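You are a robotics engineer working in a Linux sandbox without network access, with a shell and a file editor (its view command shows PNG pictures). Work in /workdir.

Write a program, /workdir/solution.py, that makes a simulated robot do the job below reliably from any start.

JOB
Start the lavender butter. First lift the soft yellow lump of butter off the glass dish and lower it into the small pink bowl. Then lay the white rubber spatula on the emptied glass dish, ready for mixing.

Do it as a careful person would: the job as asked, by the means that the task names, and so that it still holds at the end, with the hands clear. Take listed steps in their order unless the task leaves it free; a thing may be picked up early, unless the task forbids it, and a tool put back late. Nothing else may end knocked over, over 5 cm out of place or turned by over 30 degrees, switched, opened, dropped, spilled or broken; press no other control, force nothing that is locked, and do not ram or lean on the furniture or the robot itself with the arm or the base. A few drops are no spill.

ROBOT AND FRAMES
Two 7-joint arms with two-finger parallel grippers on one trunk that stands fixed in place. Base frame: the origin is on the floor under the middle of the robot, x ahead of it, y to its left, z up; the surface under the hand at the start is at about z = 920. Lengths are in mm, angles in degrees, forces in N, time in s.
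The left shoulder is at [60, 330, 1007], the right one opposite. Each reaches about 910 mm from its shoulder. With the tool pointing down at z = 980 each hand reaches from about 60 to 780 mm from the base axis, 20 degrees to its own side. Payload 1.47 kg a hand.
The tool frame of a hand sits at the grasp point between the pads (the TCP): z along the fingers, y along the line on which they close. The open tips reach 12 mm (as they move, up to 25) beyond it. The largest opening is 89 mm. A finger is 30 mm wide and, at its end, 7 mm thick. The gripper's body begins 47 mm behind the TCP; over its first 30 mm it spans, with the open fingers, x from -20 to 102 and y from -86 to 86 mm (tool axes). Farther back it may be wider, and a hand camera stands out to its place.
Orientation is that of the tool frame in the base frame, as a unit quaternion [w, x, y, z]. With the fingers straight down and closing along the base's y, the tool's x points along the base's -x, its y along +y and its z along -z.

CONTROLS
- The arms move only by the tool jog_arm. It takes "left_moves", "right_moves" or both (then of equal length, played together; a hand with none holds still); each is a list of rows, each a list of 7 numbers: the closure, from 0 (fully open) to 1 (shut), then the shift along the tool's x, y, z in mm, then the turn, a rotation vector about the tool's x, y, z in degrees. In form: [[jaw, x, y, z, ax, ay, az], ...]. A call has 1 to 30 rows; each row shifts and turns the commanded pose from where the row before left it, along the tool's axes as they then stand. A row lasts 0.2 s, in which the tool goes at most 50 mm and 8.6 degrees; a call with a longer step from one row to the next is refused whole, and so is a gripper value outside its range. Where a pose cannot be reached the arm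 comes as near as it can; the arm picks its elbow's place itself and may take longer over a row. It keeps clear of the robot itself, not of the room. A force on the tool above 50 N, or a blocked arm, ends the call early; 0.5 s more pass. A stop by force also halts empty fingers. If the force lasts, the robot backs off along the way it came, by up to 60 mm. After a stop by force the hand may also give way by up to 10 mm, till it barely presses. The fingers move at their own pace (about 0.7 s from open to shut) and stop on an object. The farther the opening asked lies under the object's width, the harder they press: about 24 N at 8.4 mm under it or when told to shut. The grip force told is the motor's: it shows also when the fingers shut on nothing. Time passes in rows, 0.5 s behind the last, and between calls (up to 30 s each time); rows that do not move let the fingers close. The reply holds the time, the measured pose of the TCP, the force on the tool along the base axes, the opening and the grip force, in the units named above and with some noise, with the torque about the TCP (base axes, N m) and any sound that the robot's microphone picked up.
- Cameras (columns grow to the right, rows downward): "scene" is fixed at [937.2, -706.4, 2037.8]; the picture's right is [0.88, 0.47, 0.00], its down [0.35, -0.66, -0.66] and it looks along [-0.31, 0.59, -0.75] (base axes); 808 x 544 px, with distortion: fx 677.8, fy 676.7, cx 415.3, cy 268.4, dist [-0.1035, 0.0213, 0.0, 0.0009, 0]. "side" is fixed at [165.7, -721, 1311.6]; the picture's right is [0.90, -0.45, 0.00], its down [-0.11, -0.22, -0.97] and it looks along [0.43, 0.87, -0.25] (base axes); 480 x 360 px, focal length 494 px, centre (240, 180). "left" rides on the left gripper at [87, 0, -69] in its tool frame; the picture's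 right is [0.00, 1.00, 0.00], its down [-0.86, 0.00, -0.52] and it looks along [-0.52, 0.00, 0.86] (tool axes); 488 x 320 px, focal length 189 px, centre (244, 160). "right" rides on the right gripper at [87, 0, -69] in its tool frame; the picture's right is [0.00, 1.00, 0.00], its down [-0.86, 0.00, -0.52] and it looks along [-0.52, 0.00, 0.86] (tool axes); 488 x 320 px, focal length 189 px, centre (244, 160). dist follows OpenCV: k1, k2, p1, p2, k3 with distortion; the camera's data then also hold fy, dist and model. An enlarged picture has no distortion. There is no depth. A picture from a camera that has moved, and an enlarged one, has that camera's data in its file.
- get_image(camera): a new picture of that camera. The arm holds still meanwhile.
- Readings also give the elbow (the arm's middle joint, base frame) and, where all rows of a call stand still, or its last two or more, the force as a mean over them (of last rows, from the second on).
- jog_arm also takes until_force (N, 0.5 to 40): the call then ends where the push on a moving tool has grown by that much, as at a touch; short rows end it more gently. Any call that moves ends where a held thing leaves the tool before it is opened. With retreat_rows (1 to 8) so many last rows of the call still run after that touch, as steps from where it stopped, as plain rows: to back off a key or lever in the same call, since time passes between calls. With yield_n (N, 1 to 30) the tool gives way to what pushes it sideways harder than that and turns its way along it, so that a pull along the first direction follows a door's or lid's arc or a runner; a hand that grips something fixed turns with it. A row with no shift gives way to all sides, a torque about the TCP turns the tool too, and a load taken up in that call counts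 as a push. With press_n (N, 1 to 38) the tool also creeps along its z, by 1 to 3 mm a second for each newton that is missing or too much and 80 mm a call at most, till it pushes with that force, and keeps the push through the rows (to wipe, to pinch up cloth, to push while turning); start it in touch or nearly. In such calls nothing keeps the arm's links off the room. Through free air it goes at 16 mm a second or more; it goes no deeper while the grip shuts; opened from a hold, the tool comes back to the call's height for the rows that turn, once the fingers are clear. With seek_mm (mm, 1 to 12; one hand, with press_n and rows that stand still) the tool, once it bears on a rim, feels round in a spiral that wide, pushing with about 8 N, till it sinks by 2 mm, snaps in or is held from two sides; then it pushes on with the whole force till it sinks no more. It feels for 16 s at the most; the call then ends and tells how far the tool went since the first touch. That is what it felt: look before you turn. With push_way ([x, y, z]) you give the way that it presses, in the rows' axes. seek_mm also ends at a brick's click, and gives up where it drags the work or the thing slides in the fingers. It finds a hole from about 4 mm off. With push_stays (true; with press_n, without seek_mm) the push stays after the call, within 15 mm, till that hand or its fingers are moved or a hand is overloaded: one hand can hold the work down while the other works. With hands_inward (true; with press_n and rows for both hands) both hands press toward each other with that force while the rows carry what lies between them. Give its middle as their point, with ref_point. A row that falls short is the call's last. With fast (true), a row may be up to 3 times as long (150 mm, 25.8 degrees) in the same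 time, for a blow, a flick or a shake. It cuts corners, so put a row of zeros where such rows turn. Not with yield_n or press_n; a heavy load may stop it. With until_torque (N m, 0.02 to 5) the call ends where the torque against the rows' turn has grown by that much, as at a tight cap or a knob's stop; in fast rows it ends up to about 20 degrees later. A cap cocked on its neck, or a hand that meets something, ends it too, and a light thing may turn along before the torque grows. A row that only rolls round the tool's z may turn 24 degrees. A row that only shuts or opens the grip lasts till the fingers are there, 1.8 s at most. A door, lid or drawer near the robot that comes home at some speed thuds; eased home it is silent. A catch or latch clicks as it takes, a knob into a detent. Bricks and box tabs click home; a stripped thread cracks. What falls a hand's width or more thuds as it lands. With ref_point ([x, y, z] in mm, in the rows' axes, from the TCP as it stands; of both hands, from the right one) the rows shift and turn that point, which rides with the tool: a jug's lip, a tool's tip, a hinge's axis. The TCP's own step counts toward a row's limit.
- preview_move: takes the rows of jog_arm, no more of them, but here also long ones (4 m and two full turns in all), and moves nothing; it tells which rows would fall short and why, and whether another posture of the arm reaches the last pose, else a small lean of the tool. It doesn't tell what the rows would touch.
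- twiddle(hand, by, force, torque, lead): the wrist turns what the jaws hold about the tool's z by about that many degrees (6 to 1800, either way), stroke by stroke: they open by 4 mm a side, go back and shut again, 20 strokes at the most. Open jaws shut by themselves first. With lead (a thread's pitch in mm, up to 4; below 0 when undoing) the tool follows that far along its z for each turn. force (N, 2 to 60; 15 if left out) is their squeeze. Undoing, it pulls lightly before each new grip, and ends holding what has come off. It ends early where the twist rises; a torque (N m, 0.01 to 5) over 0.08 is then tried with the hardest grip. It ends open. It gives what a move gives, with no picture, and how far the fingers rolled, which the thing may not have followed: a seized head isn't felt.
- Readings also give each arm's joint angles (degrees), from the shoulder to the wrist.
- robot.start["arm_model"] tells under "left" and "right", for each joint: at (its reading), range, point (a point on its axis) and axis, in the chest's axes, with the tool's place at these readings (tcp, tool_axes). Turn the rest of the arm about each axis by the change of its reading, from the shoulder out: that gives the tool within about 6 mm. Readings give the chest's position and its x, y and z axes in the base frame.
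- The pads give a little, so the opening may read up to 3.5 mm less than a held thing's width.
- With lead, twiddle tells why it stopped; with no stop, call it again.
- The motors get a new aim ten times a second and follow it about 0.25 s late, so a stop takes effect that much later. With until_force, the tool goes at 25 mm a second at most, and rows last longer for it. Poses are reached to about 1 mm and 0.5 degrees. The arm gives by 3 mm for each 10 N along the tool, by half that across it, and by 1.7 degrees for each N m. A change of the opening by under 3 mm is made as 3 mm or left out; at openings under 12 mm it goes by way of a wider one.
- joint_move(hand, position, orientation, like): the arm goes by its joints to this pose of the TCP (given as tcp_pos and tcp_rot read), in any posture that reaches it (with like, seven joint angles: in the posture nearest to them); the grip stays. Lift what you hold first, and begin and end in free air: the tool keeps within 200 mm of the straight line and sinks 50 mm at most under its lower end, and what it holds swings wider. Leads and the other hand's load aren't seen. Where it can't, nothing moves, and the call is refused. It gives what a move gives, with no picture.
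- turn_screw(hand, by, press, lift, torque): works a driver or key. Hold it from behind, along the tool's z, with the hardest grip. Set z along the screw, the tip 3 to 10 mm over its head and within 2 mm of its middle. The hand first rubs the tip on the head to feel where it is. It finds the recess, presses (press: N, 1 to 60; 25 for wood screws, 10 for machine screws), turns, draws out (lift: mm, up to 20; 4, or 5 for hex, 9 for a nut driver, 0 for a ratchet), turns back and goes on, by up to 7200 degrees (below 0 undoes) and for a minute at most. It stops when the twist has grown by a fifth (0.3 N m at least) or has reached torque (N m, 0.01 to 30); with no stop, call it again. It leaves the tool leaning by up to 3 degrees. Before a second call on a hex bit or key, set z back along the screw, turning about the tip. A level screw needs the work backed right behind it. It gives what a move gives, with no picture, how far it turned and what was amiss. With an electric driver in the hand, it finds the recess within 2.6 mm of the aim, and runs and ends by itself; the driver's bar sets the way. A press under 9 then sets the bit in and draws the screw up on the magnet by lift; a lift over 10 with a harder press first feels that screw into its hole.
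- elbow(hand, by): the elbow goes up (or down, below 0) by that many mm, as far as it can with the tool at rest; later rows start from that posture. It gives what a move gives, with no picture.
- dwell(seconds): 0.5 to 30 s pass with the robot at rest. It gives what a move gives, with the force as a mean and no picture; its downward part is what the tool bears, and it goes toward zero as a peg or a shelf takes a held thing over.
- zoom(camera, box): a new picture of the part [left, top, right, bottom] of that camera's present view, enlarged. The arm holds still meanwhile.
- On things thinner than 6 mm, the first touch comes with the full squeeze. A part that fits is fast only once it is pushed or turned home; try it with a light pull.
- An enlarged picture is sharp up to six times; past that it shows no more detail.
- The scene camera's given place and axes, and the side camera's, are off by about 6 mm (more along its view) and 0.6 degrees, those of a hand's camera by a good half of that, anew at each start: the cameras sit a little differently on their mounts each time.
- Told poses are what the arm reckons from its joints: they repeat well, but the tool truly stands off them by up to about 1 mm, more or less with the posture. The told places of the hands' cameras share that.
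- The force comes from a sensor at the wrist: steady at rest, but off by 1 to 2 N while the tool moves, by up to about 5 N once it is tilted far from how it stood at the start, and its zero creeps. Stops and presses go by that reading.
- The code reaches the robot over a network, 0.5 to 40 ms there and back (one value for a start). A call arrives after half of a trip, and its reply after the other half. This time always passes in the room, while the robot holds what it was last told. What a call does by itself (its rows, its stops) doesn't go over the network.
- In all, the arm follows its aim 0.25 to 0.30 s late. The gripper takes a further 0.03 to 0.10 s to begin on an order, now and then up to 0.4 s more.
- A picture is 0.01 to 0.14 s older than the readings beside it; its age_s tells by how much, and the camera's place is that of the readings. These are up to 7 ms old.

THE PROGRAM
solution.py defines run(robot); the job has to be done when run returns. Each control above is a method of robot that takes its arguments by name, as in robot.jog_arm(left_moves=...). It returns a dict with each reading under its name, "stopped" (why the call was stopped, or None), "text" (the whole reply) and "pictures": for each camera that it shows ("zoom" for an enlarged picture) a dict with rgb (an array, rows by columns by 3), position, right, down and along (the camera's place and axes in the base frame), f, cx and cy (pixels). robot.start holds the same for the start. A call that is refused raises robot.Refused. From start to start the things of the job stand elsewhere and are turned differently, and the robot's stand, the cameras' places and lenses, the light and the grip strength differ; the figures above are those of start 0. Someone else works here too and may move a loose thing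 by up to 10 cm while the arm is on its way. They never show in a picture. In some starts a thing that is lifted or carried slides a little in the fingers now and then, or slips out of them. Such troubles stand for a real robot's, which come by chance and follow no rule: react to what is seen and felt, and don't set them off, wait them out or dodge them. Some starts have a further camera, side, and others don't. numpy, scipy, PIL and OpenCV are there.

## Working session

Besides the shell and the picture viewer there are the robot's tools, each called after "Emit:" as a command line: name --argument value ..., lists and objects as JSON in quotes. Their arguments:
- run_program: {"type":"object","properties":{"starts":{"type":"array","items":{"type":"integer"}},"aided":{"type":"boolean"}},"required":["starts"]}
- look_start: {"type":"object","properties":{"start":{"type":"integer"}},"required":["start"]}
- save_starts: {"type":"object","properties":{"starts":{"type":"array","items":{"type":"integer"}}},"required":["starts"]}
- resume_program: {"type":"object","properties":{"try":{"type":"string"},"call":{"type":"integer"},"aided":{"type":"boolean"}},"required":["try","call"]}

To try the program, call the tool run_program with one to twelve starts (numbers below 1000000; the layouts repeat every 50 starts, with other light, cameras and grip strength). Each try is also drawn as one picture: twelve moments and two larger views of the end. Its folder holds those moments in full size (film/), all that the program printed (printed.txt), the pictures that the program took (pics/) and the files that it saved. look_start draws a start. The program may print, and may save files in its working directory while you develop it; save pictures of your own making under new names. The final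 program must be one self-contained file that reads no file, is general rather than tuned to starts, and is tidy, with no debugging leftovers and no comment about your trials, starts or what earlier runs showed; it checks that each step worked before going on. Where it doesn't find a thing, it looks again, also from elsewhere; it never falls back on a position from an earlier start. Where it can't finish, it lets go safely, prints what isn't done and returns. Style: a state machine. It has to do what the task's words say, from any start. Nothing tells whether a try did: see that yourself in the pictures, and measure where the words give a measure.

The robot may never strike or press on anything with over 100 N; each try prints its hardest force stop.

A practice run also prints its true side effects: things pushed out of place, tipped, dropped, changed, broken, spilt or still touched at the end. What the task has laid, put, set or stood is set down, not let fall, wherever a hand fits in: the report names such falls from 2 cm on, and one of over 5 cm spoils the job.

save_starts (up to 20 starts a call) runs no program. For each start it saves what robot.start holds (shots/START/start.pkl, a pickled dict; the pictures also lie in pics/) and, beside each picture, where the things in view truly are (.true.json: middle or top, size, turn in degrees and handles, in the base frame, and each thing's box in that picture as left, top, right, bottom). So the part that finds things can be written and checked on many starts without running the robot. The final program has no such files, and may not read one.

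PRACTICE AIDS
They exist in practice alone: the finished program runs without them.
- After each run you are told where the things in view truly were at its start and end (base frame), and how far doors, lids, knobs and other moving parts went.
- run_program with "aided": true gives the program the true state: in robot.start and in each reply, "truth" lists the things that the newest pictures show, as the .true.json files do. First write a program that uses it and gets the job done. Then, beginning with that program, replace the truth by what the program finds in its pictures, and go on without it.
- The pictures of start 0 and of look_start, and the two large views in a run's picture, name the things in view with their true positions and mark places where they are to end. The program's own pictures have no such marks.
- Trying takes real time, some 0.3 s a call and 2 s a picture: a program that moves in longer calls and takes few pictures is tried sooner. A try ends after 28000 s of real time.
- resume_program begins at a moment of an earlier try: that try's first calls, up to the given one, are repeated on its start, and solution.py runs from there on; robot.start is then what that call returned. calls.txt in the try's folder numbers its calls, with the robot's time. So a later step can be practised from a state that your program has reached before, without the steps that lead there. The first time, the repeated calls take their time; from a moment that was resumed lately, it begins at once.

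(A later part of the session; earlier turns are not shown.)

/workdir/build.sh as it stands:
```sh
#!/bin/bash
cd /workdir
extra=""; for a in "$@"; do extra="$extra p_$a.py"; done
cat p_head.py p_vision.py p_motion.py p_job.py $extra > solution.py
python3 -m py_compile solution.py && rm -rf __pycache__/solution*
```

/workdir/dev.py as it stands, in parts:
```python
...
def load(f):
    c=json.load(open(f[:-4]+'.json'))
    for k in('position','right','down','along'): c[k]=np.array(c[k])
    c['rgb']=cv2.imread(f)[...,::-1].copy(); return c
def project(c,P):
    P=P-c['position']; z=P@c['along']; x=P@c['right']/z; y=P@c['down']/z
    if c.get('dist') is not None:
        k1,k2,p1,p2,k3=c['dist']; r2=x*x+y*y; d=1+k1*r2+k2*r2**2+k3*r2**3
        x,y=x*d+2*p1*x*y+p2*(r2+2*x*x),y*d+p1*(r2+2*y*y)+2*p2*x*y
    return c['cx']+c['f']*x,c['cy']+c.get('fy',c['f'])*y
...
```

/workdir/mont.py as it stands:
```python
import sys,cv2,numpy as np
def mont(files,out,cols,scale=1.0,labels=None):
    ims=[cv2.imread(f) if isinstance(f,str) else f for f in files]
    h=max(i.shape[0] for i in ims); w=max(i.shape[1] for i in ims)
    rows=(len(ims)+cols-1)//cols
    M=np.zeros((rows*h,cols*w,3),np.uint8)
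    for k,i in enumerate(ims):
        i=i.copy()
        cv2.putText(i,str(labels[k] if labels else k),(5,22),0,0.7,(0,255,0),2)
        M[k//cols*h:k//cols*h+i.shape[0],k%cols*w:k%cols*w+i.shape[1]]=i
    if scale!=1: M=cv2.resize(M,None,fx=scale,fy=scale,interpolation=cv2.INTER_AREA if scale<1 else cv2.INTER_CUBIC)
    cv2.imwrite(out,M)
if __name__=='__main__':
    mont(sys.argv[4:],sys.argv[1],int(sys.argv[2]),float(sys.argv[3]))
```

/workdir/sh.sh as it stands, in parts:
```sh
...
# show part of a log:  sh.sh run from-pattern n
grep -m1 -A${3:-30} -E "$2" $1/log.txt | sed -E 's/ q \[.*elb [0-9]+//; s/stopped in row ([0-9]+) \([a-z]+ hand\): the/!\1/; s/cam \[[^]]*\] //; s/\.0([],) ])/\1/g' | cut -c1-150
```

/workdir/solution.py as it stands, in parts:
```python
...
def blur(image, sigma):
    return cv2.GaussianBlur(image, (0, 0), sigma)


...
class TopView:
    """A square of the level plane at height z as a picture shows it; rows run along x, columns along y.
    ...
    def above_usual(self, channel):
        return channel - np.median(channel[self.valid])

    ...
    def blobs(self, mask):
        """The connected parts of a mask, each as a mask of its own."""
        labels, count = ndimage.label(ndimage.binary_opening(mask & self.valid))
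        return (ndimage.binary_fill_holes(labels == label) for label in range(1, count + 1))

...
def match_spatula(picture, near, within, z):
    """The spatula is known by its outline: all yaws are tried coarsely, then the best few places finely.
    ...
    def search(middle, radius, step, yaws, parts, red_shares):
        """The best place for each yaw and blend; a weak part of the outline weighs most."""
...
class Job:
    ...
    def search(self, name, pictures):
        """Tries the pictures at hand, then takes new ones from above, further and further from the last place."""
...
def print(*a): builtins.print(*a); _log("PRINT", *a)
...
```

```bash
cd /workdir && for s in 50 52 66 55; do echo "=== $s"; grep -E "DROP|TRUE (butter|small|glass)|plan|felt|PRINT|find butter" runs/014_start$s/log.txt | sed -n '/DROP butter/,$p' | sed -E 's/cam \[[^]]*\] //; s/\.0([],) ])/\1/g; s/ None None//; s/ (open|along) [-0-9]+//g; s/ top .*//' | cut -c1-100 | head -$([ $s = 50 ] && echo 62 || echo 14); done
```

```text
=== 50
DROP butter row 7 of 13
   TRUE butter lump [502, 67, 936] 966.0
PRINT LOWER_BUTTER: the butter slipped out of the fingers
   find butter 140 ([493.8, 68.2, 940], 117, 0)
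   find butter 140 None
   plan left [494, 68, 944] -108 0  cost 5.4 3 room 15 1
   find butter 140 ([502.9, 63.8, 940], 96, 0)
   plan left [503, 64, 944] -99 0  cost 1.6 2.9 room 15 2
   find butter 140 ([506, 64.2, 940], 93, 0)
   plan left [506, 64, 944] -87 0  cost 0.1 4.4 room 11 -6
   felt None 68.3 pitch 0
   find butter 140 ([506.4, 65.4, 940], 99, 0)
   felt None 68.1 pitch 0
   TRUE small bowl [520, 145, 957] 169 0 [920, 995]
PRINT TAKE_BUTTER: the fingers closed on no butter
   TRUE small bowl [519, 144, 957] 173 0 [920, 995]
   find butter 140 ([493.1, 67.1, 940], 108, 0)
   find butter 140 None
   plan left [493, 67, 944] 78 0  cost 4.1 3.7 room 13 -2
   find butter 140 None
   find butter 140 ([501.1, 72.9, 940], 72, 0)
   plan left [501, 73, 944] 72 0  cost 0.1 4.4 room 10 -5
   find butter 140 None
   find butter 140 ([501.2, 73.5, 940], 75, 0)
   plan left [501, 73, 944] 75 0  cost 0 4.2 room 11 -4
   felt None 68 pitch 0
   find butter 140 None
   find butter 140 ([501.6, 73.9, 940], 75, 0)
   felt None 68.2 pitch 0
PRINT TAKE_BUTTER: the fingers closed on no butter
   find butter 140 ([493, 66.8, 940], 105, 0)
   find butter 140 None
   plan left [493, 65, 946] -105 10  cost 5.6 3.3 room 17 -3
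   find butter 140 ([504.8, 62.5, 940], 93, 0)
   plan left [505, 63, 944] -102 0  cost 3.5 2.8 room 16 2
   find butter 140 ([505.2, 62.5, 940], 93, 0)
   plan left [505, 62, 944] -102 0  cost 3.5 2.9 room 16 2
   felt None 4 pitch 0
   find butter 140 ([508.4, 72, 940], 81, 0)
   TRUE butter lump [504, 65, 936] 967.0
   TRUE butter lump [504, 61, 1016] 1043.0
   TRUE small bowl [520, 152, 958] 171 1 [919, 997]
   plan left [522, 148, 956] -90 0  cost 0.2 0 room 20 20
   TRUE butter lump [520, 142, 1020] 1048.0
   TRUE small bowl [534, 221, 957] 168 0 [920, 995]
   plan left [520, 228, 956] -90 0  cost 0.3 3 room 20 -4
   TRUE butter lump [519, 216, 1018] 1045.0
   plan left [536, 219, 956] -120 0  cost 0.2 1.7 room 20 6
   TRUE butter lump [529, 208, 1020] 1048.0
   plan left [535, 216, 956] -120 0  cost 0 1.6 room 20 7
   TRUE butter lump [528, 204, 1019] 1047.0
   TRUE butter lump [529, 206, 957] 984.0
   TRUE small bowl [531, 217, 957] 167 0 [920, 994]
   TRUE butter lump [529, 205, 953] 981.0
   felt butter 19.5 pitch 0
   TRUE butter lump [529, 205, 1021] 1048.0
   TRUE butter lump [528, 205, 953] 980.0
   felt butter 17.4 pitch 0
   TRUE butter lump [535, 206, 952] 977.0
   TRUE butter lump [539, 204, 951] 978.0
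   find butter 140 ([515.5, 224.9, 940], 81, 0)
   plan left [832, 15, 951] 1 45  cost 4.2 0 room 20 20
=== 52
DROP butter row 6 of 12
   TRUE butter lump [520, 95, 940] 965.0
PRINT LOWER_BUTTER: the butter slipped out of the fingers
   find butter 140 ([533.9, 80.2, 940], 153, 0)
   find butter 140 None
   plan left [534, 80, 944] -72 0  cost 5.2 3.1 room 14 1
   find butter 140 ([519.6, 100.2, 940], 138, 0)
   plan left [520, 100, 944] -87 0  cost 4.7 5.9 room 7 -14
   find butter 140 ([517.9, 94.9, 940], 174, 0)
PRINT TAKE_BUTTER: there is no safe way to the butter
   find butter 140 ([533.8, 80.2, 940], 153, 0)
   find butter 140 None
   plan left [534, 80, 944] -72 0  cost 5.2 2.9 room 15 2
   find butter 140 ([519.2, 99.6, 940], 141, 0)
=== 66
DROP butter row 7 of 13
   TRUE butter lump [460, 111, 944] 967.0
PRINT LOWER_BUTTER: the butter slipped out of the fingers
   find butter 140 ([469, 110.7, 940], 144, 0)
   find butter 140 ([461, 92.3, 940], 159, 0)
   plan left [461, 92, 944] -66 0  cost 5.2 4.7 room 12 -9
   find butter 140 ([457.3, 115.2, 940], 111, 0)
   plan left [457, 115, 944] -84 0  cost 1.7 5.9 room 7 -15
   find butter 140 ([459.1, 116, 940], 174, 0)
PRINT TAKE_BUTTER: there is no safe way to the butter
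   find butter 140 ([469.2, 110.4, 940], 144, 0)
   find butter 140 ([461.3, 92.2, 940], 159, 0)
   plan left [461, 92, 944] -66 0  cost 5.2 4.6 room 12 -9
   find butter 140 ([457.6, 115.1, 940], 114, 0)
=== 55
DROP butter row 5 of 12
   TRUE butter lump [529, 133, 940] 964.0
PRINT LOWER_BUTTER: the butter slipped out of the fingers
   find butter 140 ([546.9, 147.2, 940], 129, 0)
   plan left [547, 147, 944] 129 0  cost 1.3 3.3 room 15 -1
   find butter 140 None
   find butter 140 None
   find butter 140 ([547.6, 146.9, 940], 126, 0)
   plan left [548, 147, 944] 126 0  cost 0 3.4 room 14 -1
   find butter 140 None
   find butter 140 None
   find butter 140 ([547.6, 147.1, 940], 126, 0)
   plan left [548, 147, 944] 126 0  cost 0 3.2 room 16 -1
   TRUE butter lump [532, 135, 941] 963.0
```

```bash
cd /workdir && python3 - <<'E'
from dev import *
import re
ims=[];lab=[]
def crop(f,P,half):
    p=load(f); x,y=project(p,np.array(P,float)); r=int(half*p['f']/np.linalg.norm(p['position']-P))
    im=cv2.getRectSubPix(p['rgb'][...,::-1].copy(),(2*r,2*r),(float(x),float(y))); return cv2.resize(im,(300,300),interpolation=cv2.INTER_CUBIC)
for s,k,P in ((50,1,(500,50,940)),(52,1,(500,50,940)),(66,1,(450,90,940)),(29,-1,(500,0,940))):
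    fs=sorted(glob.glob(f'runs/014_start{s}/pics/*.png')); sc=[i for i,f in enumerate(fs) if 'scene' in f][1:]
    if k<0: 
        i=sc[3]
    else: i=sc[k]
    for f in fs[i:i+3]: ims.append(crop(f,P,190)); lab.append(f'{s} {f[-13:-4]}')
    f=fs[i+3]; ims.append(cv2.resize(cv2.imread(f)[:,84:404],(300,300))); lab.append(f[-13:-4])
mont(ims,'v/a.png',4,labels=lab)
E
```

```text
(no output)
```

View /workdir/v/a.png

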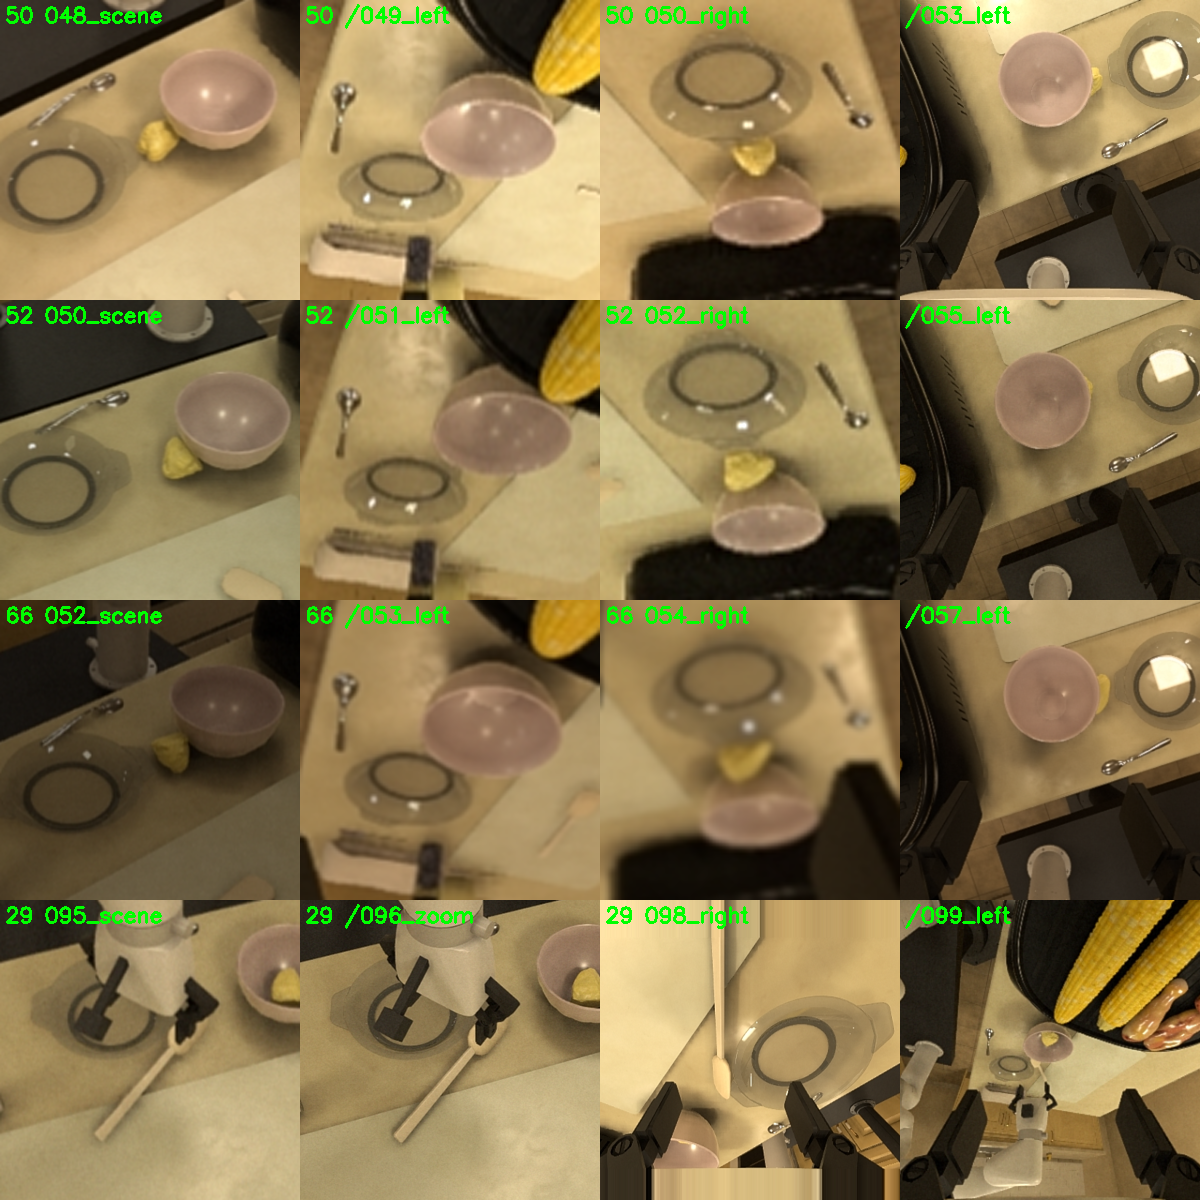

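```bash
cd /workdir && export OMP_NUM_THREADS=1 OPENBLAS_NUM_THREADS=1 && ./build.sh; grep -B7 -m2 "TRUE glass" runs/014_start50/log.txt | tail -9 | sed -E 's/ q \[.*elb [0-9]+//' | cut -c1-150; for s in 50 55 59 29; do grep -A4 "DROP spatula" runs/014_start$s/log.txt | grep -E "TRUE|DROP"; done; cat > pics.py <<'E'
import glob,re,numpy as np
from dev import load
def finds(run,name):
    """(file, logged line) for every logged find of a thing"""
    files={}
    for f in sorted(glob.glob(run+'/pics/*.png')):
        import json; p=json.load(open(f[:-4]+'.json')); files.setdefault((tuple(np.round(p['position'])),'zoom' in f),[]).append(f)
    zoom=False
    for l in open(run+'/log.txt'):
        if ' zoom ' in l: zoom=True
        if 'get_image' in l: zoom=False
        m=re.search(r'find (\w+) cam \[(.*?)\] (\S+) (.*)',l)
        if m and m[1]==name:
            k=(tuple(float(x) for x in m[2].split(',')),zoom)
            if k in files: yield files[k][0],k[0],m[4]
E
python3 - <<'E'
import solution as S, numpy as np, cv2
from scipy import ndimage
from dev import *
from pics import finds
ims=[]
for s,T in((50,(502,67,940)),(55,(529,133,940))):
    seen=set()
    for f,c,r in finds(f'runs/014_start{s}','butter'):
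        if r=='None' and 1060<c[2]<1200 and len(seen)<2 and f not in seen:
            seen.add(f); p=load(f); ims.append(p['rgb'][...,::-1])
            v=S.TopView(p,T,210,940,1.0); y=v.above_usual(S.blur(v.yellow,1.0)); red=v.above_usual(v.red)
            for b in v.blobs(y>0.2):
                if b.sum()>300: print(f,b.sum(),v.x[b].mean().round(),v.y[b].mean().round(),np.ptp(v.x[b]),np.ptp(v.y[b]),np.median(y[b]).round(2),np.median(red[b]).round(2))
n=0
for f,c,r in finds('runs/014_start29','spatula'):
    if r=='None' and n<5:
        n+=1; p=load(f); print(f,[(lambda q:(q.place.round()[:2],q.yaw,round(q.score,2)))(S.match_spatula(p,np.array([541,-1,935.]),140,z)) for z in(929,942)])
        if c[2]<1200: ims.append(p['rgb'][...,::-1])
mont(ims,'v/a.png',3)
E
```

```text
--
228 t338.3 jog r n13 f4.0 ask50 [586.8, -2.3, 971.2] [-26.0, -0.2, 0.2] w 49.9 0.1 F [0.0, 0.2, -0.4] 
229 t341.2 jog r n18 f2.5 ask50 [586.8, -2.0, 942.6] [-26.0, -0.1, 0.1] w 49.9 0.5 F [-0.4, 0.1, 0.8] stopped in row 12 (right hand): the forc
   felt None -17.0 pitch 0
230 t341.9 jog r n1 f ask50 [586.7, -2.0, 946.2] [-26.0, -0.1, 0.3] w 49.9 0.1 F [-0.1, 0.2, -0.4] 
231 t343.1 jog r n1 f ask0 [586.6, -2.1, 946.1] [-26.0, -0.1, 0.2] w 10.8 28.2 F [-0.1, 0.5, -0.4] 
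232 t344.4 jog r n4 f ask0 [586.4, -2.4, 993.8] [-26.0, -0.1, 0.2] w 10.8 28.6 F [-0.3, 0.2, -1.6] 
   TRUE rubber spatula [575.0, 3.0, 975.0] -26.0 3 [965.0, 984.0]
   TRUE glass dish [486.0, -73.0, 946.0] 76.0 12 [907.0, 986.0]
DROP spatula row 12 of 16
   TRUE rubber spatula [576.0, 5.0, 927.0] -26.0 2 [918.0, 935.0]
DROP spatula row 3 of 12
   TRUE rubber spatula [613.0, -82.0, 928.0] 119.0 1 [922.0, 934.0]
DROP spatula row 2 of 22
   TRUE rubber spatula [802.0, -45.0, 928.0] -32.0 1 [922.0, 934.0]
DROP spatula row 7 of 11
   TRUE rubber spatula [544.0, 1.0, 935.0] 126.0 50 [912.0, 957.0]
runs/014_start50/pics/096_left.png 1748 328.0 -131.0 68.0 27.0 0.4 0.14
runs/014_start50/pics/101_left.png 2372 328.0 -127.0 72.0 41.0 0.39 0.14
runs/014_start29/pics/092_right.png [(array([516.,  45.]), np.float64(124.0), 0.41), (array([527.,  30.]), np.float64(124.0), 0.4)]
runs/014_start29/pics/094_zoom.png [(array([547.,  -6.]), np.float64(128.0), 0.48), (array([540.,  13.]), np.float64(128.0), 0.43)]
runs/014_start29/pics/098_right.png [(array([520.,  40.]), np.float64(125.0), 0.44), (array([536.,  19.]), np.float64(122.0), 0.36)]
runs/014_start29/pics/094_zoom.png [(array([547.,  -6.]), np.float64(128.0), 0.48), (array([540.,  13.]), np.float64(128.0), 0.43)]
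runs/014_start29/pics/111_right.png [(array([532.,  22.]), np.float64(126.0), 0.45), (array([537.,  16.]), np.float64(124.0), 0.45)]
```

View /workdir/v/a.png

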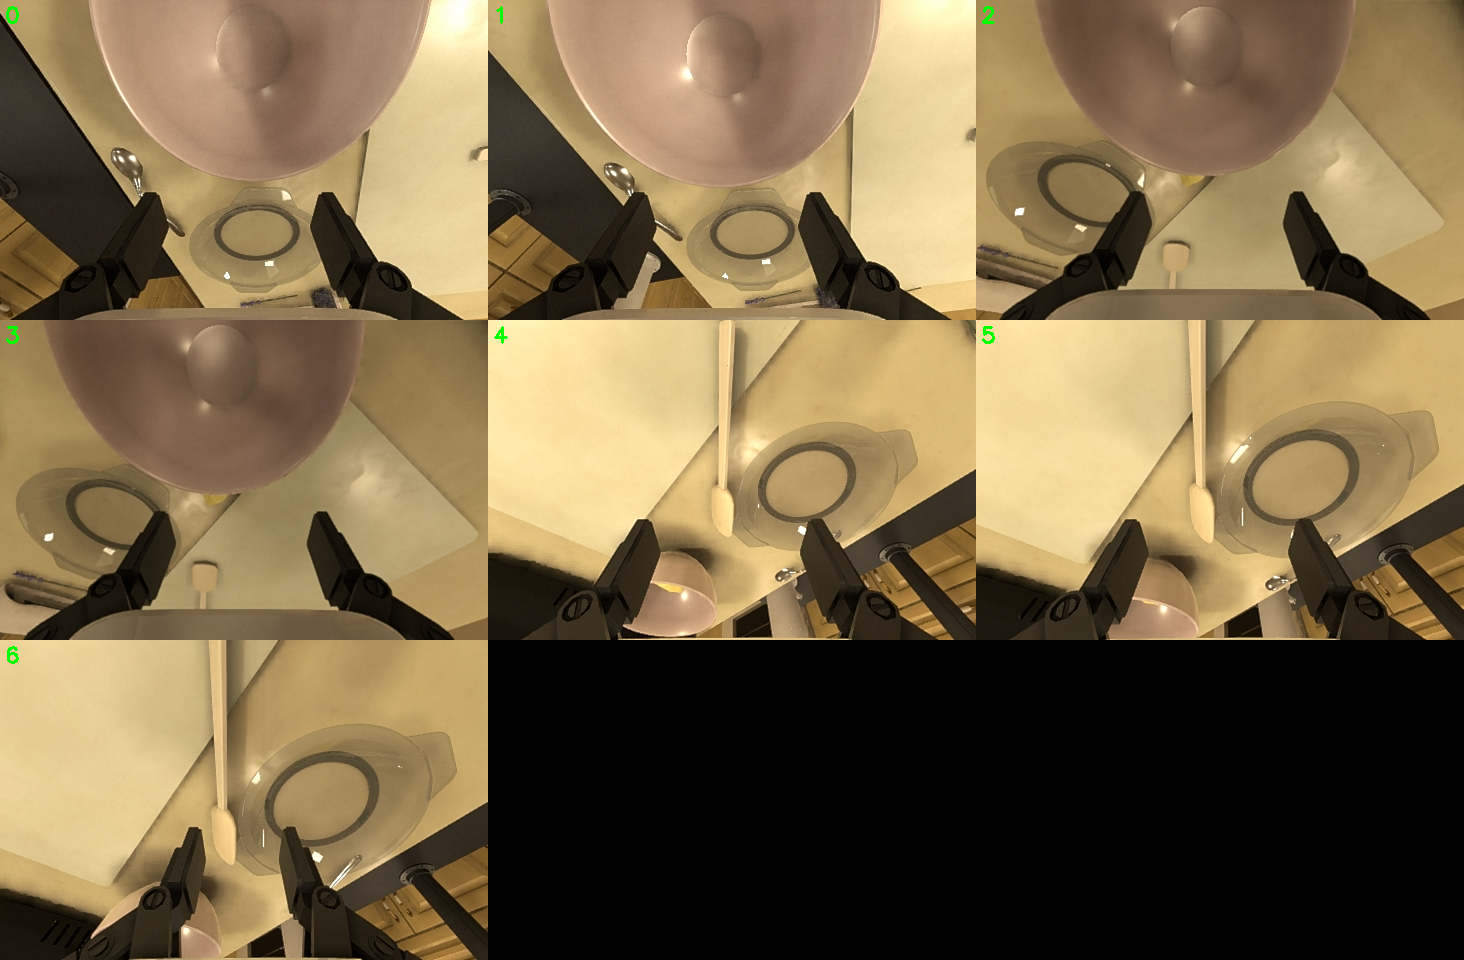

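```bash
cd /workdir && wc -l p_*.py && cat p_head.py p_vision.py
```

```text
   56 p_dev.py
   19 p_drop.py
   48 p_head.py
  409 p_job.py
  240 p_motion.py
  268 p_vision.py
 1040 total
"""Start the lavender butter: the butter goes into the pink bowl, then the spatula onto the glass dish.

Lengths are in mm, angles in degrees, forces in N; places are in the base frame.
"""
import itertools
from contextlib import suppress
from dataclasses import dataclass, replace
from enum import Enum, auto
from functools import cached_property

import cv2
import numpy as np
from scipy import fft, ndimage
from scipy.spatial import cKDTree
from scipy.spatial.transform import Rotation

UP = np.array([0.0, 0.0, 1.0])

# The things. Heights are nominal: every grip and every setting down finds its own by touch.
COUNTER = 920.0
BOARD = COUNTER + 4
DISH_FLOOR, DISH_RIM, DISH_RADIUS, DISH_RING = COUNTER + 6, COUNTER + 31, 85.0, (50.0, 59.0)
BOWL_FLOOR, BOWL_RIM, BOWL_RADIUS = COUNTER + 7, COUNTER + 74, 71.5
NECK, BALANCE = 38.0, 25.0     # where the blade begins and where the spatula balances, from its middle
SPATULA_SIDE = [(-110, 0), (-110, 7), (NECK, 5.3), (43, 14), (52, 20), (74, 21), (97, 20), (106, 13), (110, 0)]
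WORK_MIDDLE, WORK_HALF = np.array([650.0, 0.0, COUNTER]), 400.0


def wrap(angle):
    return (angle + 180.0) % 360.0 - 180.0


def heading(yaw):
    return np.array([np.cos(np.radians(yaw)), np.sin(np.radians(yaw)), 0.0])


def bearing(way):
    return float(np.degrees(np.arctan2(way[1], way[0])))


def at(place, z):
    return np.array([place[0], place[1], z], float)


def apart(a, b):
    """Distance in plan."""
    return float(np.hypot(a[0] - b[0], a[1] - b[1]))


# ---------------------------------------------------------------------------------------------- seeing

@dataclass
class Sighting:
    place: np.ndarray
    yaw: float = 0.0      # of the long axis; for the spatula, from the handle to the blade
    score: float = 0.0


def project(picture, points):
    """Column and row of points in a picture; far outside it for points that it cannot show."""
    rays = points - picture["position"]
    depth = rays @ picture["along"]
    x, y = (rays @ picture[axis] / np.maximum(depth, 1.0) for axis in ("right", "down"))
    r2 = x * x + y * y
    hidden = depth < 1.0
    if picture.get("dist") is not None:
        k1, k2, p1, p2, k3 = picture["dist"]
        gain = 1 + r2 * (k1 + r2 * (k2 + r2 * k3))
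        x, y = (x * gain + 2 * p1 * x * y + p2 * (r2 + 2 * x * x),
                y * gain + 2 * p2 * x * y + p1 * (r2 + 2 * y * y))
        hidden = hidden | (r2 > 1.5)
    column = picture["cx"] + picture["f"] * x
    row = picture["cy"] + picture.get("fy", picture["f"]) * y
    return np.where(hidden, -1e4, column), np.where(hidden, -1e4, row)


def painted_out(picture, balls):
    """The picture with black over the balls, so that what they hide counts as unseen."""
    rgb = picture["rgb"].copy()
    for *centre, radius in balls:
        column, row = project(picture, np.array(centre))
        size = (radius + 10) * picture["f"] / max((centre - picture["position"]) @ picture["along"], 100.0)
        cv2.circle(rgb, (int(column), int(row)), int(size), (0, 0, 0), cv2.FILLED)
    return {**picture, "rgb": rgb}


def blur(image, sigma):
    return cv2.GaussianBlur(image, (0, 0), sigma)


def correlate(image, kernel):
    return cv2.filter2D(image.astype(np.float32), -1, kernel.astype(np.float32), borderType=cv2.BORDER_CONSTANT)


class TopView:
    """A square of the level plane at height z as a picture shows it; rows run along x, columns along y.

    Broad black parts, such as the fingers, are left out of what is valid.
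    """

    def __init__(self, picture, middle, half, z, step):
        self.step, self.z = step, z
        ticks = step * np.arange(-round(half / step), round(half / step) + 1)
        self.x, self.y = np.meshgrid(middle[0] + ticks, middle[1] + ticks, indexing="ij")
        column, row = project(picture, np.stack([self.x, self.y, np.full_like(self.x, z)], -1))
        rgb = picture["rgb"].astype(np.float32)
        self.seen = (column > 1) & (column < rgb.shape[1] - 2) & (row > 1) & (row < rgb.shape[0] - 2)
        pixels_per_step = step * picture["f"] / np.linalg.norm(at(middle, z) - picture["position"])
        rgb = cv2.remap(blur(rgb, max(0.6, 0.45 * pixels_per_step)), column.astype(np.float32),
                        row.astype(np.float32), cv2.INTER_LINEAR, borderMode=cv2.BORDER_REPLICATE)
        red, green, blue = np.moveaxis(np.log(rgb + 8), -1, 0)
        self.light = (red + green + blue) / 3
        self.red, self.yellow, self.pink = red - green, green - blue, red + blue - 2 * green
        level = np.percentile(self.light[self.seen], 75) if self.seen.any() else 0.0
        dark = (self.light < level - 1.15).astype(np.uint8)
        broad = cv2.morphologyEx(dark, cv2.MORPH_OPEN, np.ones((2 * round(6 / step) + 1,) * 2, np.uint8))
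        margin = int(np.ceil(2 + 2.5 / pixels_per_step))
        self.valid = self.seen & ~ndimage.binary_dilation(self.seen & (broad > 0), iterations=margin)

    def usable(self):
        return self.valid.sum() * self.step ** 2 > 3000

    def above_usual(self, channel):
        return channel - np.median(channel[self.valid])

    def slope(self, channel, least_noise):
        """The gradient as complex numbers (x + iy), in units of its own noise."""
        dx, dy = np.gradient(blur(channel, 0.8))
        slope = (dx + 1j * dy) * self.valid
        return slope / max(np.median(np.abs(slope[self.valid])), least_noise)

    def blobs(self, mask):
        """The connected parts of a mask, each as a mask of its own."""
        labels, count = ndimage.label(ndimage.binary_opening(mask & self.valid))
        return (ndimage.binary_fill_holes(labels == label) for label in range(1, count + 1))

    def matcher(self, field, least_seen):
        """Gives a function that tells, for every cell, how well the field agrees with an outline centred there."""
        size = self.x.shape[0]
        padded = (fft.next_fast_len(size + int(120 / self.step)),) * 2
        field_spectrum = fft.fft2(field.astype(np.complex64), padded)
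        valid_spectrum = fft.rfft2(self.valid.astype(np.float32), padded)

        def match(points, normals):
            cells = tuple(np.round(part / self.step).astype(int) for part in (points.real, points.imag))
            kernel, weight = np.zeros(padded, np.complex64), np.zeros(padded, np.float32)
            np.add.at(kernel, cells, normals / len(points))
            np.add.at(weight, cells, 1 / len(points))
            agreement = fft.ifft2(field_spectrum * fft.fft2(kernel).conj()).real
            seen = fft.irfft2(valid_spectrum * fft.rfft2(weight).conj(), padded)
            return (agreement / np.maximum(seen, least_seen))[:size, :size]
        return match

    def best(self, scores, yaw=0.0):
        cell = np.unravel_index(np.argmax(scores), scores.shape)
        return Sighting(np.array([self.x[cell], self.y[cell], self.z]), yaw, score=float(scores[cell]))


def soften(slope, knee):
    """Weak and strong edges count alike once they stand clear of the noise."""
    return slope / np.hypot(np.abs(slope), knee)


def circle(count=240):
    return np.exp(2j * np.pi * np.arange(count) / count)


def spatula_outline():
    """Points round the spatula, a millimetre apart, and their inward normals."""
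    corners = [complex(*corner) for corner in SPATULA_SIDE]
    corners += [corner.conjugate() for corner in corners[-2::-1]]
    points, normals = [], []
    for a, b in zip(corners, corners[1:]):
        count = round(abs(b - a))
        points += list(a + (b - a) * (np.arange(count) + 0.5) / count)
        normals += [-1j * (b - a) / abs(b - a)] * count
    return np.array(points), np.array(normals)


def find_butter(picture, near, within):
    """The lump is a patch of its own size and its own yellow; its yaw lies across its least width."""
    view = TopView(picture, near, within + 70, COUNTER + 20, 1.0 if within < 150 else 2.0)
    if not view.usable():
        return None
    yellow, red = view.above_usual(blur(view.yellow, 1.0)), view.above_usual(view.red)
    found = []
    for blob in view.blobs(yellow > 0.2):
        cells = np.stack([view.x[blob], view.y[blob]], -1)
        if not 700 < len(cells) * view.step ** 2 < 5000 or apart(cells.mean(0), near) > within:
            continue
        if not 0.22 < np.median(yellow[blob]) < 0.6 or np.median(red[blob]) > 0.09:
            continue
        yaws = np.arange(0.0, 180.0, 3.0)
        across = cells @ np.array([heading(yaw + 90)[:2] for yaw in yaws]).T
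        widths = np.ptp(across, axis=0)
        narrow = np.argmin(ndimage.gaussian_filter1d(widths, 3, mode="wrap"))
        if widths.max() < 105 and widths.min() > 20:
            offset = (across[:, narrow].max() + across[:, narrow].min()) / 2 - across[:, narrow].mean()
            place = at(cells.mean(0), view.z) + offset * heading(yaws[narrow] + 90)
            found.append(Sighting(place, yaws[narrow]))
    return min(found, key=lambda lump: apart(lump.place, near), default=None)


def at_best_range(finder):
    """A camera sits a little nearer or farther than it is told to, which changes the size of what is close by."""
    def find(picture, near, within):
        shifts = (0, -7, 7, 14, 21) if np.linalg.norm(picture["position"] - near) < 350 else (0,)
        sightings = [finder({**picture, "position": picture["position"] + shift * picture["along"]}, near, within)
                     for shift in shifts]
        return max(filter(None, sightings), key=lambda sighting: sighting.score, default=None)
    return find


@at_best_range
def find_bowl(picture, near, within):
    """The bowl is a pink disc with a round rim."""
    view = TopView(picture, near, within + 100, BOWL_RIM, 1.5 if within < 150 else 2.5)
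    if not view.usable():
        return None
    rim = view.matcher(soften(view.slope(view.pink, 0.002), 4), 0.6)(BOWL_RADIUS * circle(), -circle())
    ticks = np.arange(-round(60 / view.step), round(60 / view.step) + 1) * view.step
    disc = np.hypot(*np.meshgrid(ticks, ticks)) < 60
    pink = view.valid & (view.pink > np.percentile(view.pink[view.valid], 30) + 0.17)
    filled = correlate(pink, disc) / np.maximum(correlate(view.valid, disc), 0.6 * disc.sum())
    bowl = view.best(rim * (filled > 0.45) * (np.hypot(view.x - near[0], view.y - near[1]) < within))
    return bowl if bowl.score > 0.4 else None


@at_best_range
def find_dish(picture, near, within):
    """The glass shows little of itself but the dark ring of its foot."""
    view = TopView(picture, near, within + 80, COUNTER + 2, 1.5 if within < 150 else 2.5)
    if not view.usable():
        return None
    match = view.matcher(soften(view.slope(view.light, 0.004), 5), 0.6)
    inner, outer = match(DISH_RING[0] * circle(), -circle()), match(DISH_RING[1] * circle(), circle())
    dish = view.best(np.minimum(inner, outer) * (np.hypot(view.x - near[0], view.y - near[1]) < within))
    return dish if dish.score > 0.4 else None


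def match_spatula(picture, near, within, z):
    """The spatula is known by its outline: all yaws are tried coarsely, then the best few places finely.

    It is lighter and redder than what it lies on, but glare can spoil either cue, so several blends are tried.
    """
    points, normals = spatula_outline()
    in_blade, on_left = points.real > NECK, points.imag > 0
    quarters = [(in_blade == blade) & (on_left == left) for blade in (False, True) for left in (False, True)]

    def search(middle, radius, step, yaws, parts, red_shares):
        """The best place for each yaw and blend; a weak part of the outline weighs most."""
        view = TopView(picture, middle, radius + 125, z, step)
        if not view.usable():
            return
        allowed = np.hypot(view.x - middle[0], view.y - middle[1]) < radius
        light, red = view.slope(view.light, 0.002), view.slope(view.red, 0.0007)
        for share in red_shares:
            match = view.matcher(soften(light + share * red, 4), 0.7)
            for yaw in yaws:
                turn = np.exp(1j * np.radians(yaw))
                scores = np.array([match(points[part] * turn, normals[part] * turn) for part in parts])
                yield view.best((scores.mean(0) + scores.min(0)) / 2 * allowed, yaw)

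    guesses = []
    coarse = search(near, within, 2.5, np.arange(0.0, 360.0, 3.0), [in_blade, ~in_blade], (0.0, 1.0))
    for guess in sorted(coarse, key=lambda sighting: -sighting.score):
        if all(abs(wrap(guess.yaw - other.yaw)) > 10 or apart(guess.place, other.place) > 40 for other in guesses):
            guesses.append(guess)
    fine = [sighting for guess in guesses[:6] for sighting in
            search(guess.place, 12, 1.25, guess.yaw + np.arange(-2.0, 2.1), quarters, (0.0, 0.5, 1.5))]
    return max(fine, key=lambda sighting: sighting.score, default=Sighting(at(near, z)))


def find_spatula(picture, near, within):
    """It may lie flat, across the dish, or with one end up; the height last known is tried first."""
    best = Sighting(near)
    for z in sorted((BOARD + 5, BOARD + 18, DISH_RIM + 5), key=lambda z: abs(z - near[2])):
        best = max(best, match_spatula(picture, near, within, z), key=lambda sighting: sighting.score)
        if best.score > 0.75:
            break
    return best if best.score > 0.56 else None


def front_edge(picture):
    """The x at which the light counter ends toward the robot, in a picture taken from across the counter."""
    view = TopView(picture, WORK_MIDDLE, 480, COUNTER, 8.0)
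    middle = len(view.x) // 2
    light = np.percentile((view.light * view.seen)[:middle, middle - 40:middle + 25], 70, axis=1)
    off_counter = np.flatnonzero(light < np.median(light[-20:]) - 0.45)
    return view.x[off_counter.max(initial=0), 0]


def tall_things(pictures):
    """Points inside whatever stands tall on the counter: from its foot up, no picture shows bare counter there."""
    levels = COUNTER + np.arange(5.0, 215.0, 10.0)
    bare, witnesses = False, 0
    for picture in pictures:
        counter = TopView(picture, WORK_MIDDLE, 240, COUNTER, 8.0)
        if not counter.usable():
            continue
        light, yellow = np.median(counter.light[counter.valid]), np.median(counter.yellow[counter.valid])
        views = [TopView(picture, WORK_MIDDLE, 560, z, 8.0) for z in levels]
        slack = 1 + int(np.linalg.norm(picture["position"] - WORK_MIDDLE) > 900)
        odd = np.array([ndimage.binary_dilation((view.light < light - 0.75) | (view.yellow > yellow + 0.2),
                                                iterations=slack) for view in views])
        seen = np.array([view.seen for view in views])
        bare, witnesses = bare | (seen & ~odd), witnesses + seen
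    if np.max(witnesses) < 2:
        return np.empty((0, 3))
    solid = ~bare & (witnesses >= 2)
    tall = levels > BOWL_RIM
    standing = (solid[~tall].mean(0) > 0.4) & ndimage.maximum_filter1d(solid[tall], 3, axis=0).cumprod(0).astype(bool)
    standing &= solid[tall]
    certain = standing & (views[0].x > front_edge(pictures[0]) + 35)
    level, row, column = np.nonzero(certain | (standing & np.roll(certain, -4, axis=1)))
    return np.stack([views[0].x[row, column], views[0].y[row, column], levels[tall][level]], -1)
```

```bash
cd /workdir && cat p_motion.py
```

```text
# ---------------------------------------------------------------------------------------------- moving

OPEN = 89.0
GENTLE_GRIP = 5.8
WRIST_BACK, WRIST_ASIDE = 247.0, 76.0     # the wrist's centre from the TCP, along the tool and across it
REACH = 636.0                             # the most asked from shoulder to wrist
WRIST_TURN = 155.0                        # the most asked of the last joint
SWING_LEVEL = COUNTER + 320              # above everything on the counter
ELBOW_UP = [-25.0, -20.0, 0.0, 80.0, 0.0, 115.0, 90.0]     # the joint angles at the lookout
HAND_BALLS = [(0, 0, -160, 45), (0, 0, -205, 45), (0, 0, -252, 46), (0, 18, -90, 42), (0, -18, -90, 42),
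              (-45, 0, -105, 32), (50, 0, -95, 22), (87, 0, -75, 26)]


class Setback(Exception):
    """A step did not work out."""


@dataclass(frozen=True)
class Pose:
    """A pose of the tool: its x points along the yaw, and pitch leans the fingers that way."""
    place: np.ndarray
    yaw: float
    pitch: float = 0.0
    roll: float = 0.0

    @cached_property
    def axes(self):
        return Rotation.from_euler("ZYX", [self.yaw, -self.pitch, self.roll], degrees=True).as_matrix() * [1, -1, -1]

    def shifted(self, by):
        return replace(self, place=self.place + by)

    def at_height(self, z):
        return replace(self, place=at(self.place, z))

    def backed_off(self, by):
        return self.shifted(-by * self.axes[:, 2])

    def gap(self, other):
        """The distance and the angle to another pose."""
        turn = np.linalg.norm(rotation_vector(self.axes.T @ other.axes))
        return np.linalg.norm(self.place - other.place), np.degrees(turn)

    def close_to(self, other, distance, angle):
        return all(np.less(self.gap(other), (distance, angle)))


def rotation_vector(matrix):
    return Rotation.from_matrix(matrix).as_rotvec()


def fingertip(opening):
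    """How far the tips stand out beyond the TCP; the fingers swing forward as they close."""
    return np.sqrt(55.0 ** 2 - ((opening - 18) / 2) ** 2) - 30.0


def touching(point, yaw, pitch, opening):
    """The pose in which the fingertips stand on a level surface, on either side of the point."""
    sine, cosine = np.sin(np.radians(pitch)), np.cos(np.radians(pitch))
    behind = fingertip(opening) * sine - 15 * min(1.0, pitch / 30) * cosine
    return Pose(point - behind * heading(yaw) + (fingertip(opening) * cosine + 15 * sine) * UP, yaw, pitch)


class Linkage:
    """The arm's joints and links, to tell beforehand where the whole arm will pass."""

    def __init__(self, start, side):
        self.model = {name: np.array(values) for name, values in start["arm_model"][side].items()}
        self.chest = np.array(start["chest position"])
        self.shoulder = self.chest + self.model["point"][0]
        self.outward = np.sign(self.shoulder[1])

    def frames(self, angles):
        """The joints' points and axes, and the tool's place and axes."""
        turn, shift, points, axes = np.eye(3), self.chest, [], []
        for point, axis, angle in zip(self.model["point"], self.model["axis"], angles - self.model["at"]):
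            points.append(turn @ point + shift)
            axes.append(turn @ axis)
            turn = turn @ cv2.Rodrigues(axis * np.radians(angle))[0]
            shift = points[-1] - turn @ point
        return np.array(points), np.array(axes), turn @ self.model["tcp"] + shift, turn @ self.model["tool_axes"].T

    def solve(self, angles, pose):
        """Like the arm itself, takes the least change of the joints that gives the pose; None if there is none."""
        for _ in range(6):
            points, axes, place, tool = self.frames(angles)
            error = np.append((pose.place - place) / 1000, rotation_vector(pose.axes @ tool.T))
            if np.linalg.norm(error) < 0.003:
                low, high = self.model["range"].T
                return angles if np.all((low < angles) & (angles < high)) else None
            jacobian = np.vstack([np.cross(axes, place - points).T / 1000, axes.T])
            angles = angles + np.degrees(jacobian.T @ np.linalg.solve(jacobian @ jacobian.T + 1e-5 * np.eye(6), error))
        return None

    def balls(self, angles):
        """Elbow, forearm and wrist as rows of centre and radius; the housings bulge to the outer side."""
        points, axes = self.frames(angles)[:2]
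        elbow, wrist = points[3], points[5]
        waist = wrist + 170 * self.outward * axes[4]
        elbow_cap, wrist_cap = elbow + 62 * self.outward * axes[3], wrist + 58 * self.outward * axes[5]
        big = [points[2], elbow, *np.linspace(elbow_cap, waist, 4)]
        small = [wrist, *np.linspace(wrist_cap, waist, 4)[:3]]
        return [[*centre, 52] for centre in big] + [[*centre, 46] for centre in small]

    def wrist(self, pose):
        along = pose.axes[:, 2]
        on_axis = pose.place - WRIST_BACK * along
        inward = self.shoulder - on_axis
        inward -= (inward @ along) * along
        return on_axis + WRIST_ASIDE * inward / np.linalg.norm(inward)

    def stretch(self, pose):
        return np.linalg.norm(self.wrist(pose) - self.shoulder)

    def wrist_turn(self, pose):
        return wrap(pose.yaw - bearing(pose.place - self.shoulder))

    def reaches(self, pose):
        return abs(self.wrist_turn(pose)) <= WRIST_TURN and self.stretch(pose) <= REACH

    def within_reach(self, pose):
        """The pose, drawn toward the shoulder as far as need be."""
        for _ in range(4):
            excess = self.stretch(pose) - REACH
            if excess <= 0:
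                break
            pose = pose.shifted(excess * heading(bearing(self.shoulder - self.wrist(pose))))
        return pose

    def route(self, corners, step=30.0, turn=6.5):
        """Poses along straight legs through the corners, as far as they are in reach; the wrist avoids its stop."""
        def numbers(pose):
            yaw = bearing(pose.place - self.shoulder) + self.wrist_turn(pose)
            return np.array([*pose.place, yaw, pose.pitch, pose.roll])

        poses = []
        for a, b in zip(map(numbers, corners), map(numbers, corners[1:])):
            count = int(np.ceil(max(np.linalg.norm((b - a)[:3]) / step, np.linalg.norm((b - a)[3:]) / turn) - 0.02))
            poses += [Pose(point[:3], *point[3:]) for point in np.linspace(a, b, count + 1)[1:]]
        return [self.within_reach(pose) for pose in poses or corners[-1:]]


class Arm(Linkage):
    def __init__(self, robot, side):
        super().__init__(robot.start, side)
        self.robot, self.side, self.reply = robot, side, robot.start
        place = at([370.0, 470.0 * self.outward], COUNTER + 360)
        self.lookout = Pose(place, bearing(place - WORK_MIDDLE + (60, 0, 0)), -20.0)
        self.opening = OPEN
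        self.load = None

    def reading(self, name):
        return self.reply[f"{self.side}_{name}"]

    @property
    def pose(self):
        axes = Rotation.from_quat(np.roll(self.reading("tcp_rot"), -1)).as_matrix()
        yaw, pitch, roll = Rotation.from_matrix(axes * [1, -1, -1]).as_euler("ZYX", degrees=True)
        return Pose(np.array(self.reading("tcp_pos")), yaw, -pitch, roll)

    @property
    def angles(self):
        return np.array(self.reading("joint angles"))

    def body(self, angles, pose, opening):
        """Arm, hand and load as rows of centre and radius."""
        fingers = [(0, side * (opening / 2 + out), z, radius)
                   for side in (1, -1) for out, z, radius in ((0, 5, 18), (18, -40, 26))]
        hand = np.array(HAND_BALLS + fingers + (self.load.balls if self.load else []), float)
        hand[:, :3] = pose.place + hand[:, :3] @ pose.axes.T
        return np.vstack([hand, self.balls(angles)])

    def sweep(self, poses, opening):
        """The body at each of the poses, or None if the arm cannot follow them."""
        angles, bodies = self.angles, []
        for pose in poses:
            angles = self.solve(angles, pose)
            if angles is None:
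                return None
            bodies.append(self.body(angles, pose, opening))
        return np.array(bodies)

    def rows(self, poses):
        rows = []
        for a, b in zip([self.pose] + poses, poses):
            turn = np.degrees(rotation_vector(a.axes.T @ b.axes))
            rows.append([1 - self.opening / OPEN, *(a.axes.T @ (b.place - a.place)).tolist(), *turn.tolist()])
        return rows

    def jog(self, rows, **options):
        self.reply = self.robot.jog_arm(**{f"{self.side}_moves": rows}, **options)
        return self.reply["stopped"]

    def follow(self, poses, feel=None):
        """Goes through the poses. With feel, it stops at a push of that size, and tells whether it did."""
        options = {"until_force": feel} if feel else {}
        while poses:
            leg, poses = poses[:30], poses[30:]
            stopped = self.jog(self.rows(leg), **options) or ""
            if self.load and (not self.holds() or "left the tool" in stopped):
                if not self.squeeze():
                    raise Setback(f"the {self.load.name} slipped out of the fingers")
                ahead = leg[np.argmin([sum(self.pose.gap(pose)) for pose in leg]) + 1:] + poses
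                poses = ahead and self.route([self.pose, ahead[0]]) + ahead[1:]
            elif stopped and feel:
                return True
            elif stopped:
                raise Setback(f"the {self.side} arm was stopped: {stopped}")
        return False

    def move(self, *corners, step=30.0, feel=None):
        return self.follow(self.route([self.pose, *corners], step), feel)

    def set_opening(self, opening, rows=1):
        self.opening = float(np.clip(opening, 0.0, OPEN))
        self.jog([[1 - self.opening / OPEN, 0, 0, 0, 0, 0, 0]] * rows)

    def holds(self):
        return self.reading("finger_force") > 3.0 and self.reading("width") > 5.0

    def squeeze(self):
        """Closes by small steps, no further than it takes to hold a soft thing, and tells whether it holds one."""
        self.set_opening(self.opening, rows=3)
        while self.reading("finger_force") < GENTLE_GRIP and self.opening > 22:
            self.set_opening(self.opening - 3.5, rows=3)
        return self.holds()

    def park(self):
        """Rises, then swings to the lookout by the joints, which also takes back whatever the elbow has wandered."""
        if self.pose.close_to(self.lookout, 20.0, 8.0):
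            return
        if self.pose.place[2] < SWING_LEVEL - 10:
            self.move(self.pose.at_height(SWING_LEVEL))
        orientation = np.roll(Rotation.from_matrix(self.lookout.axes).as_quat(), 1)
        self.reply = self.robot.joint_move(hand=self.side, position=self.lookout.place.tolist(),
                                           orientation=orientation.tolist(), like=ELBOW_UP)
        if self.opening < OPEN:
            self.set_opening(OPEN)
```

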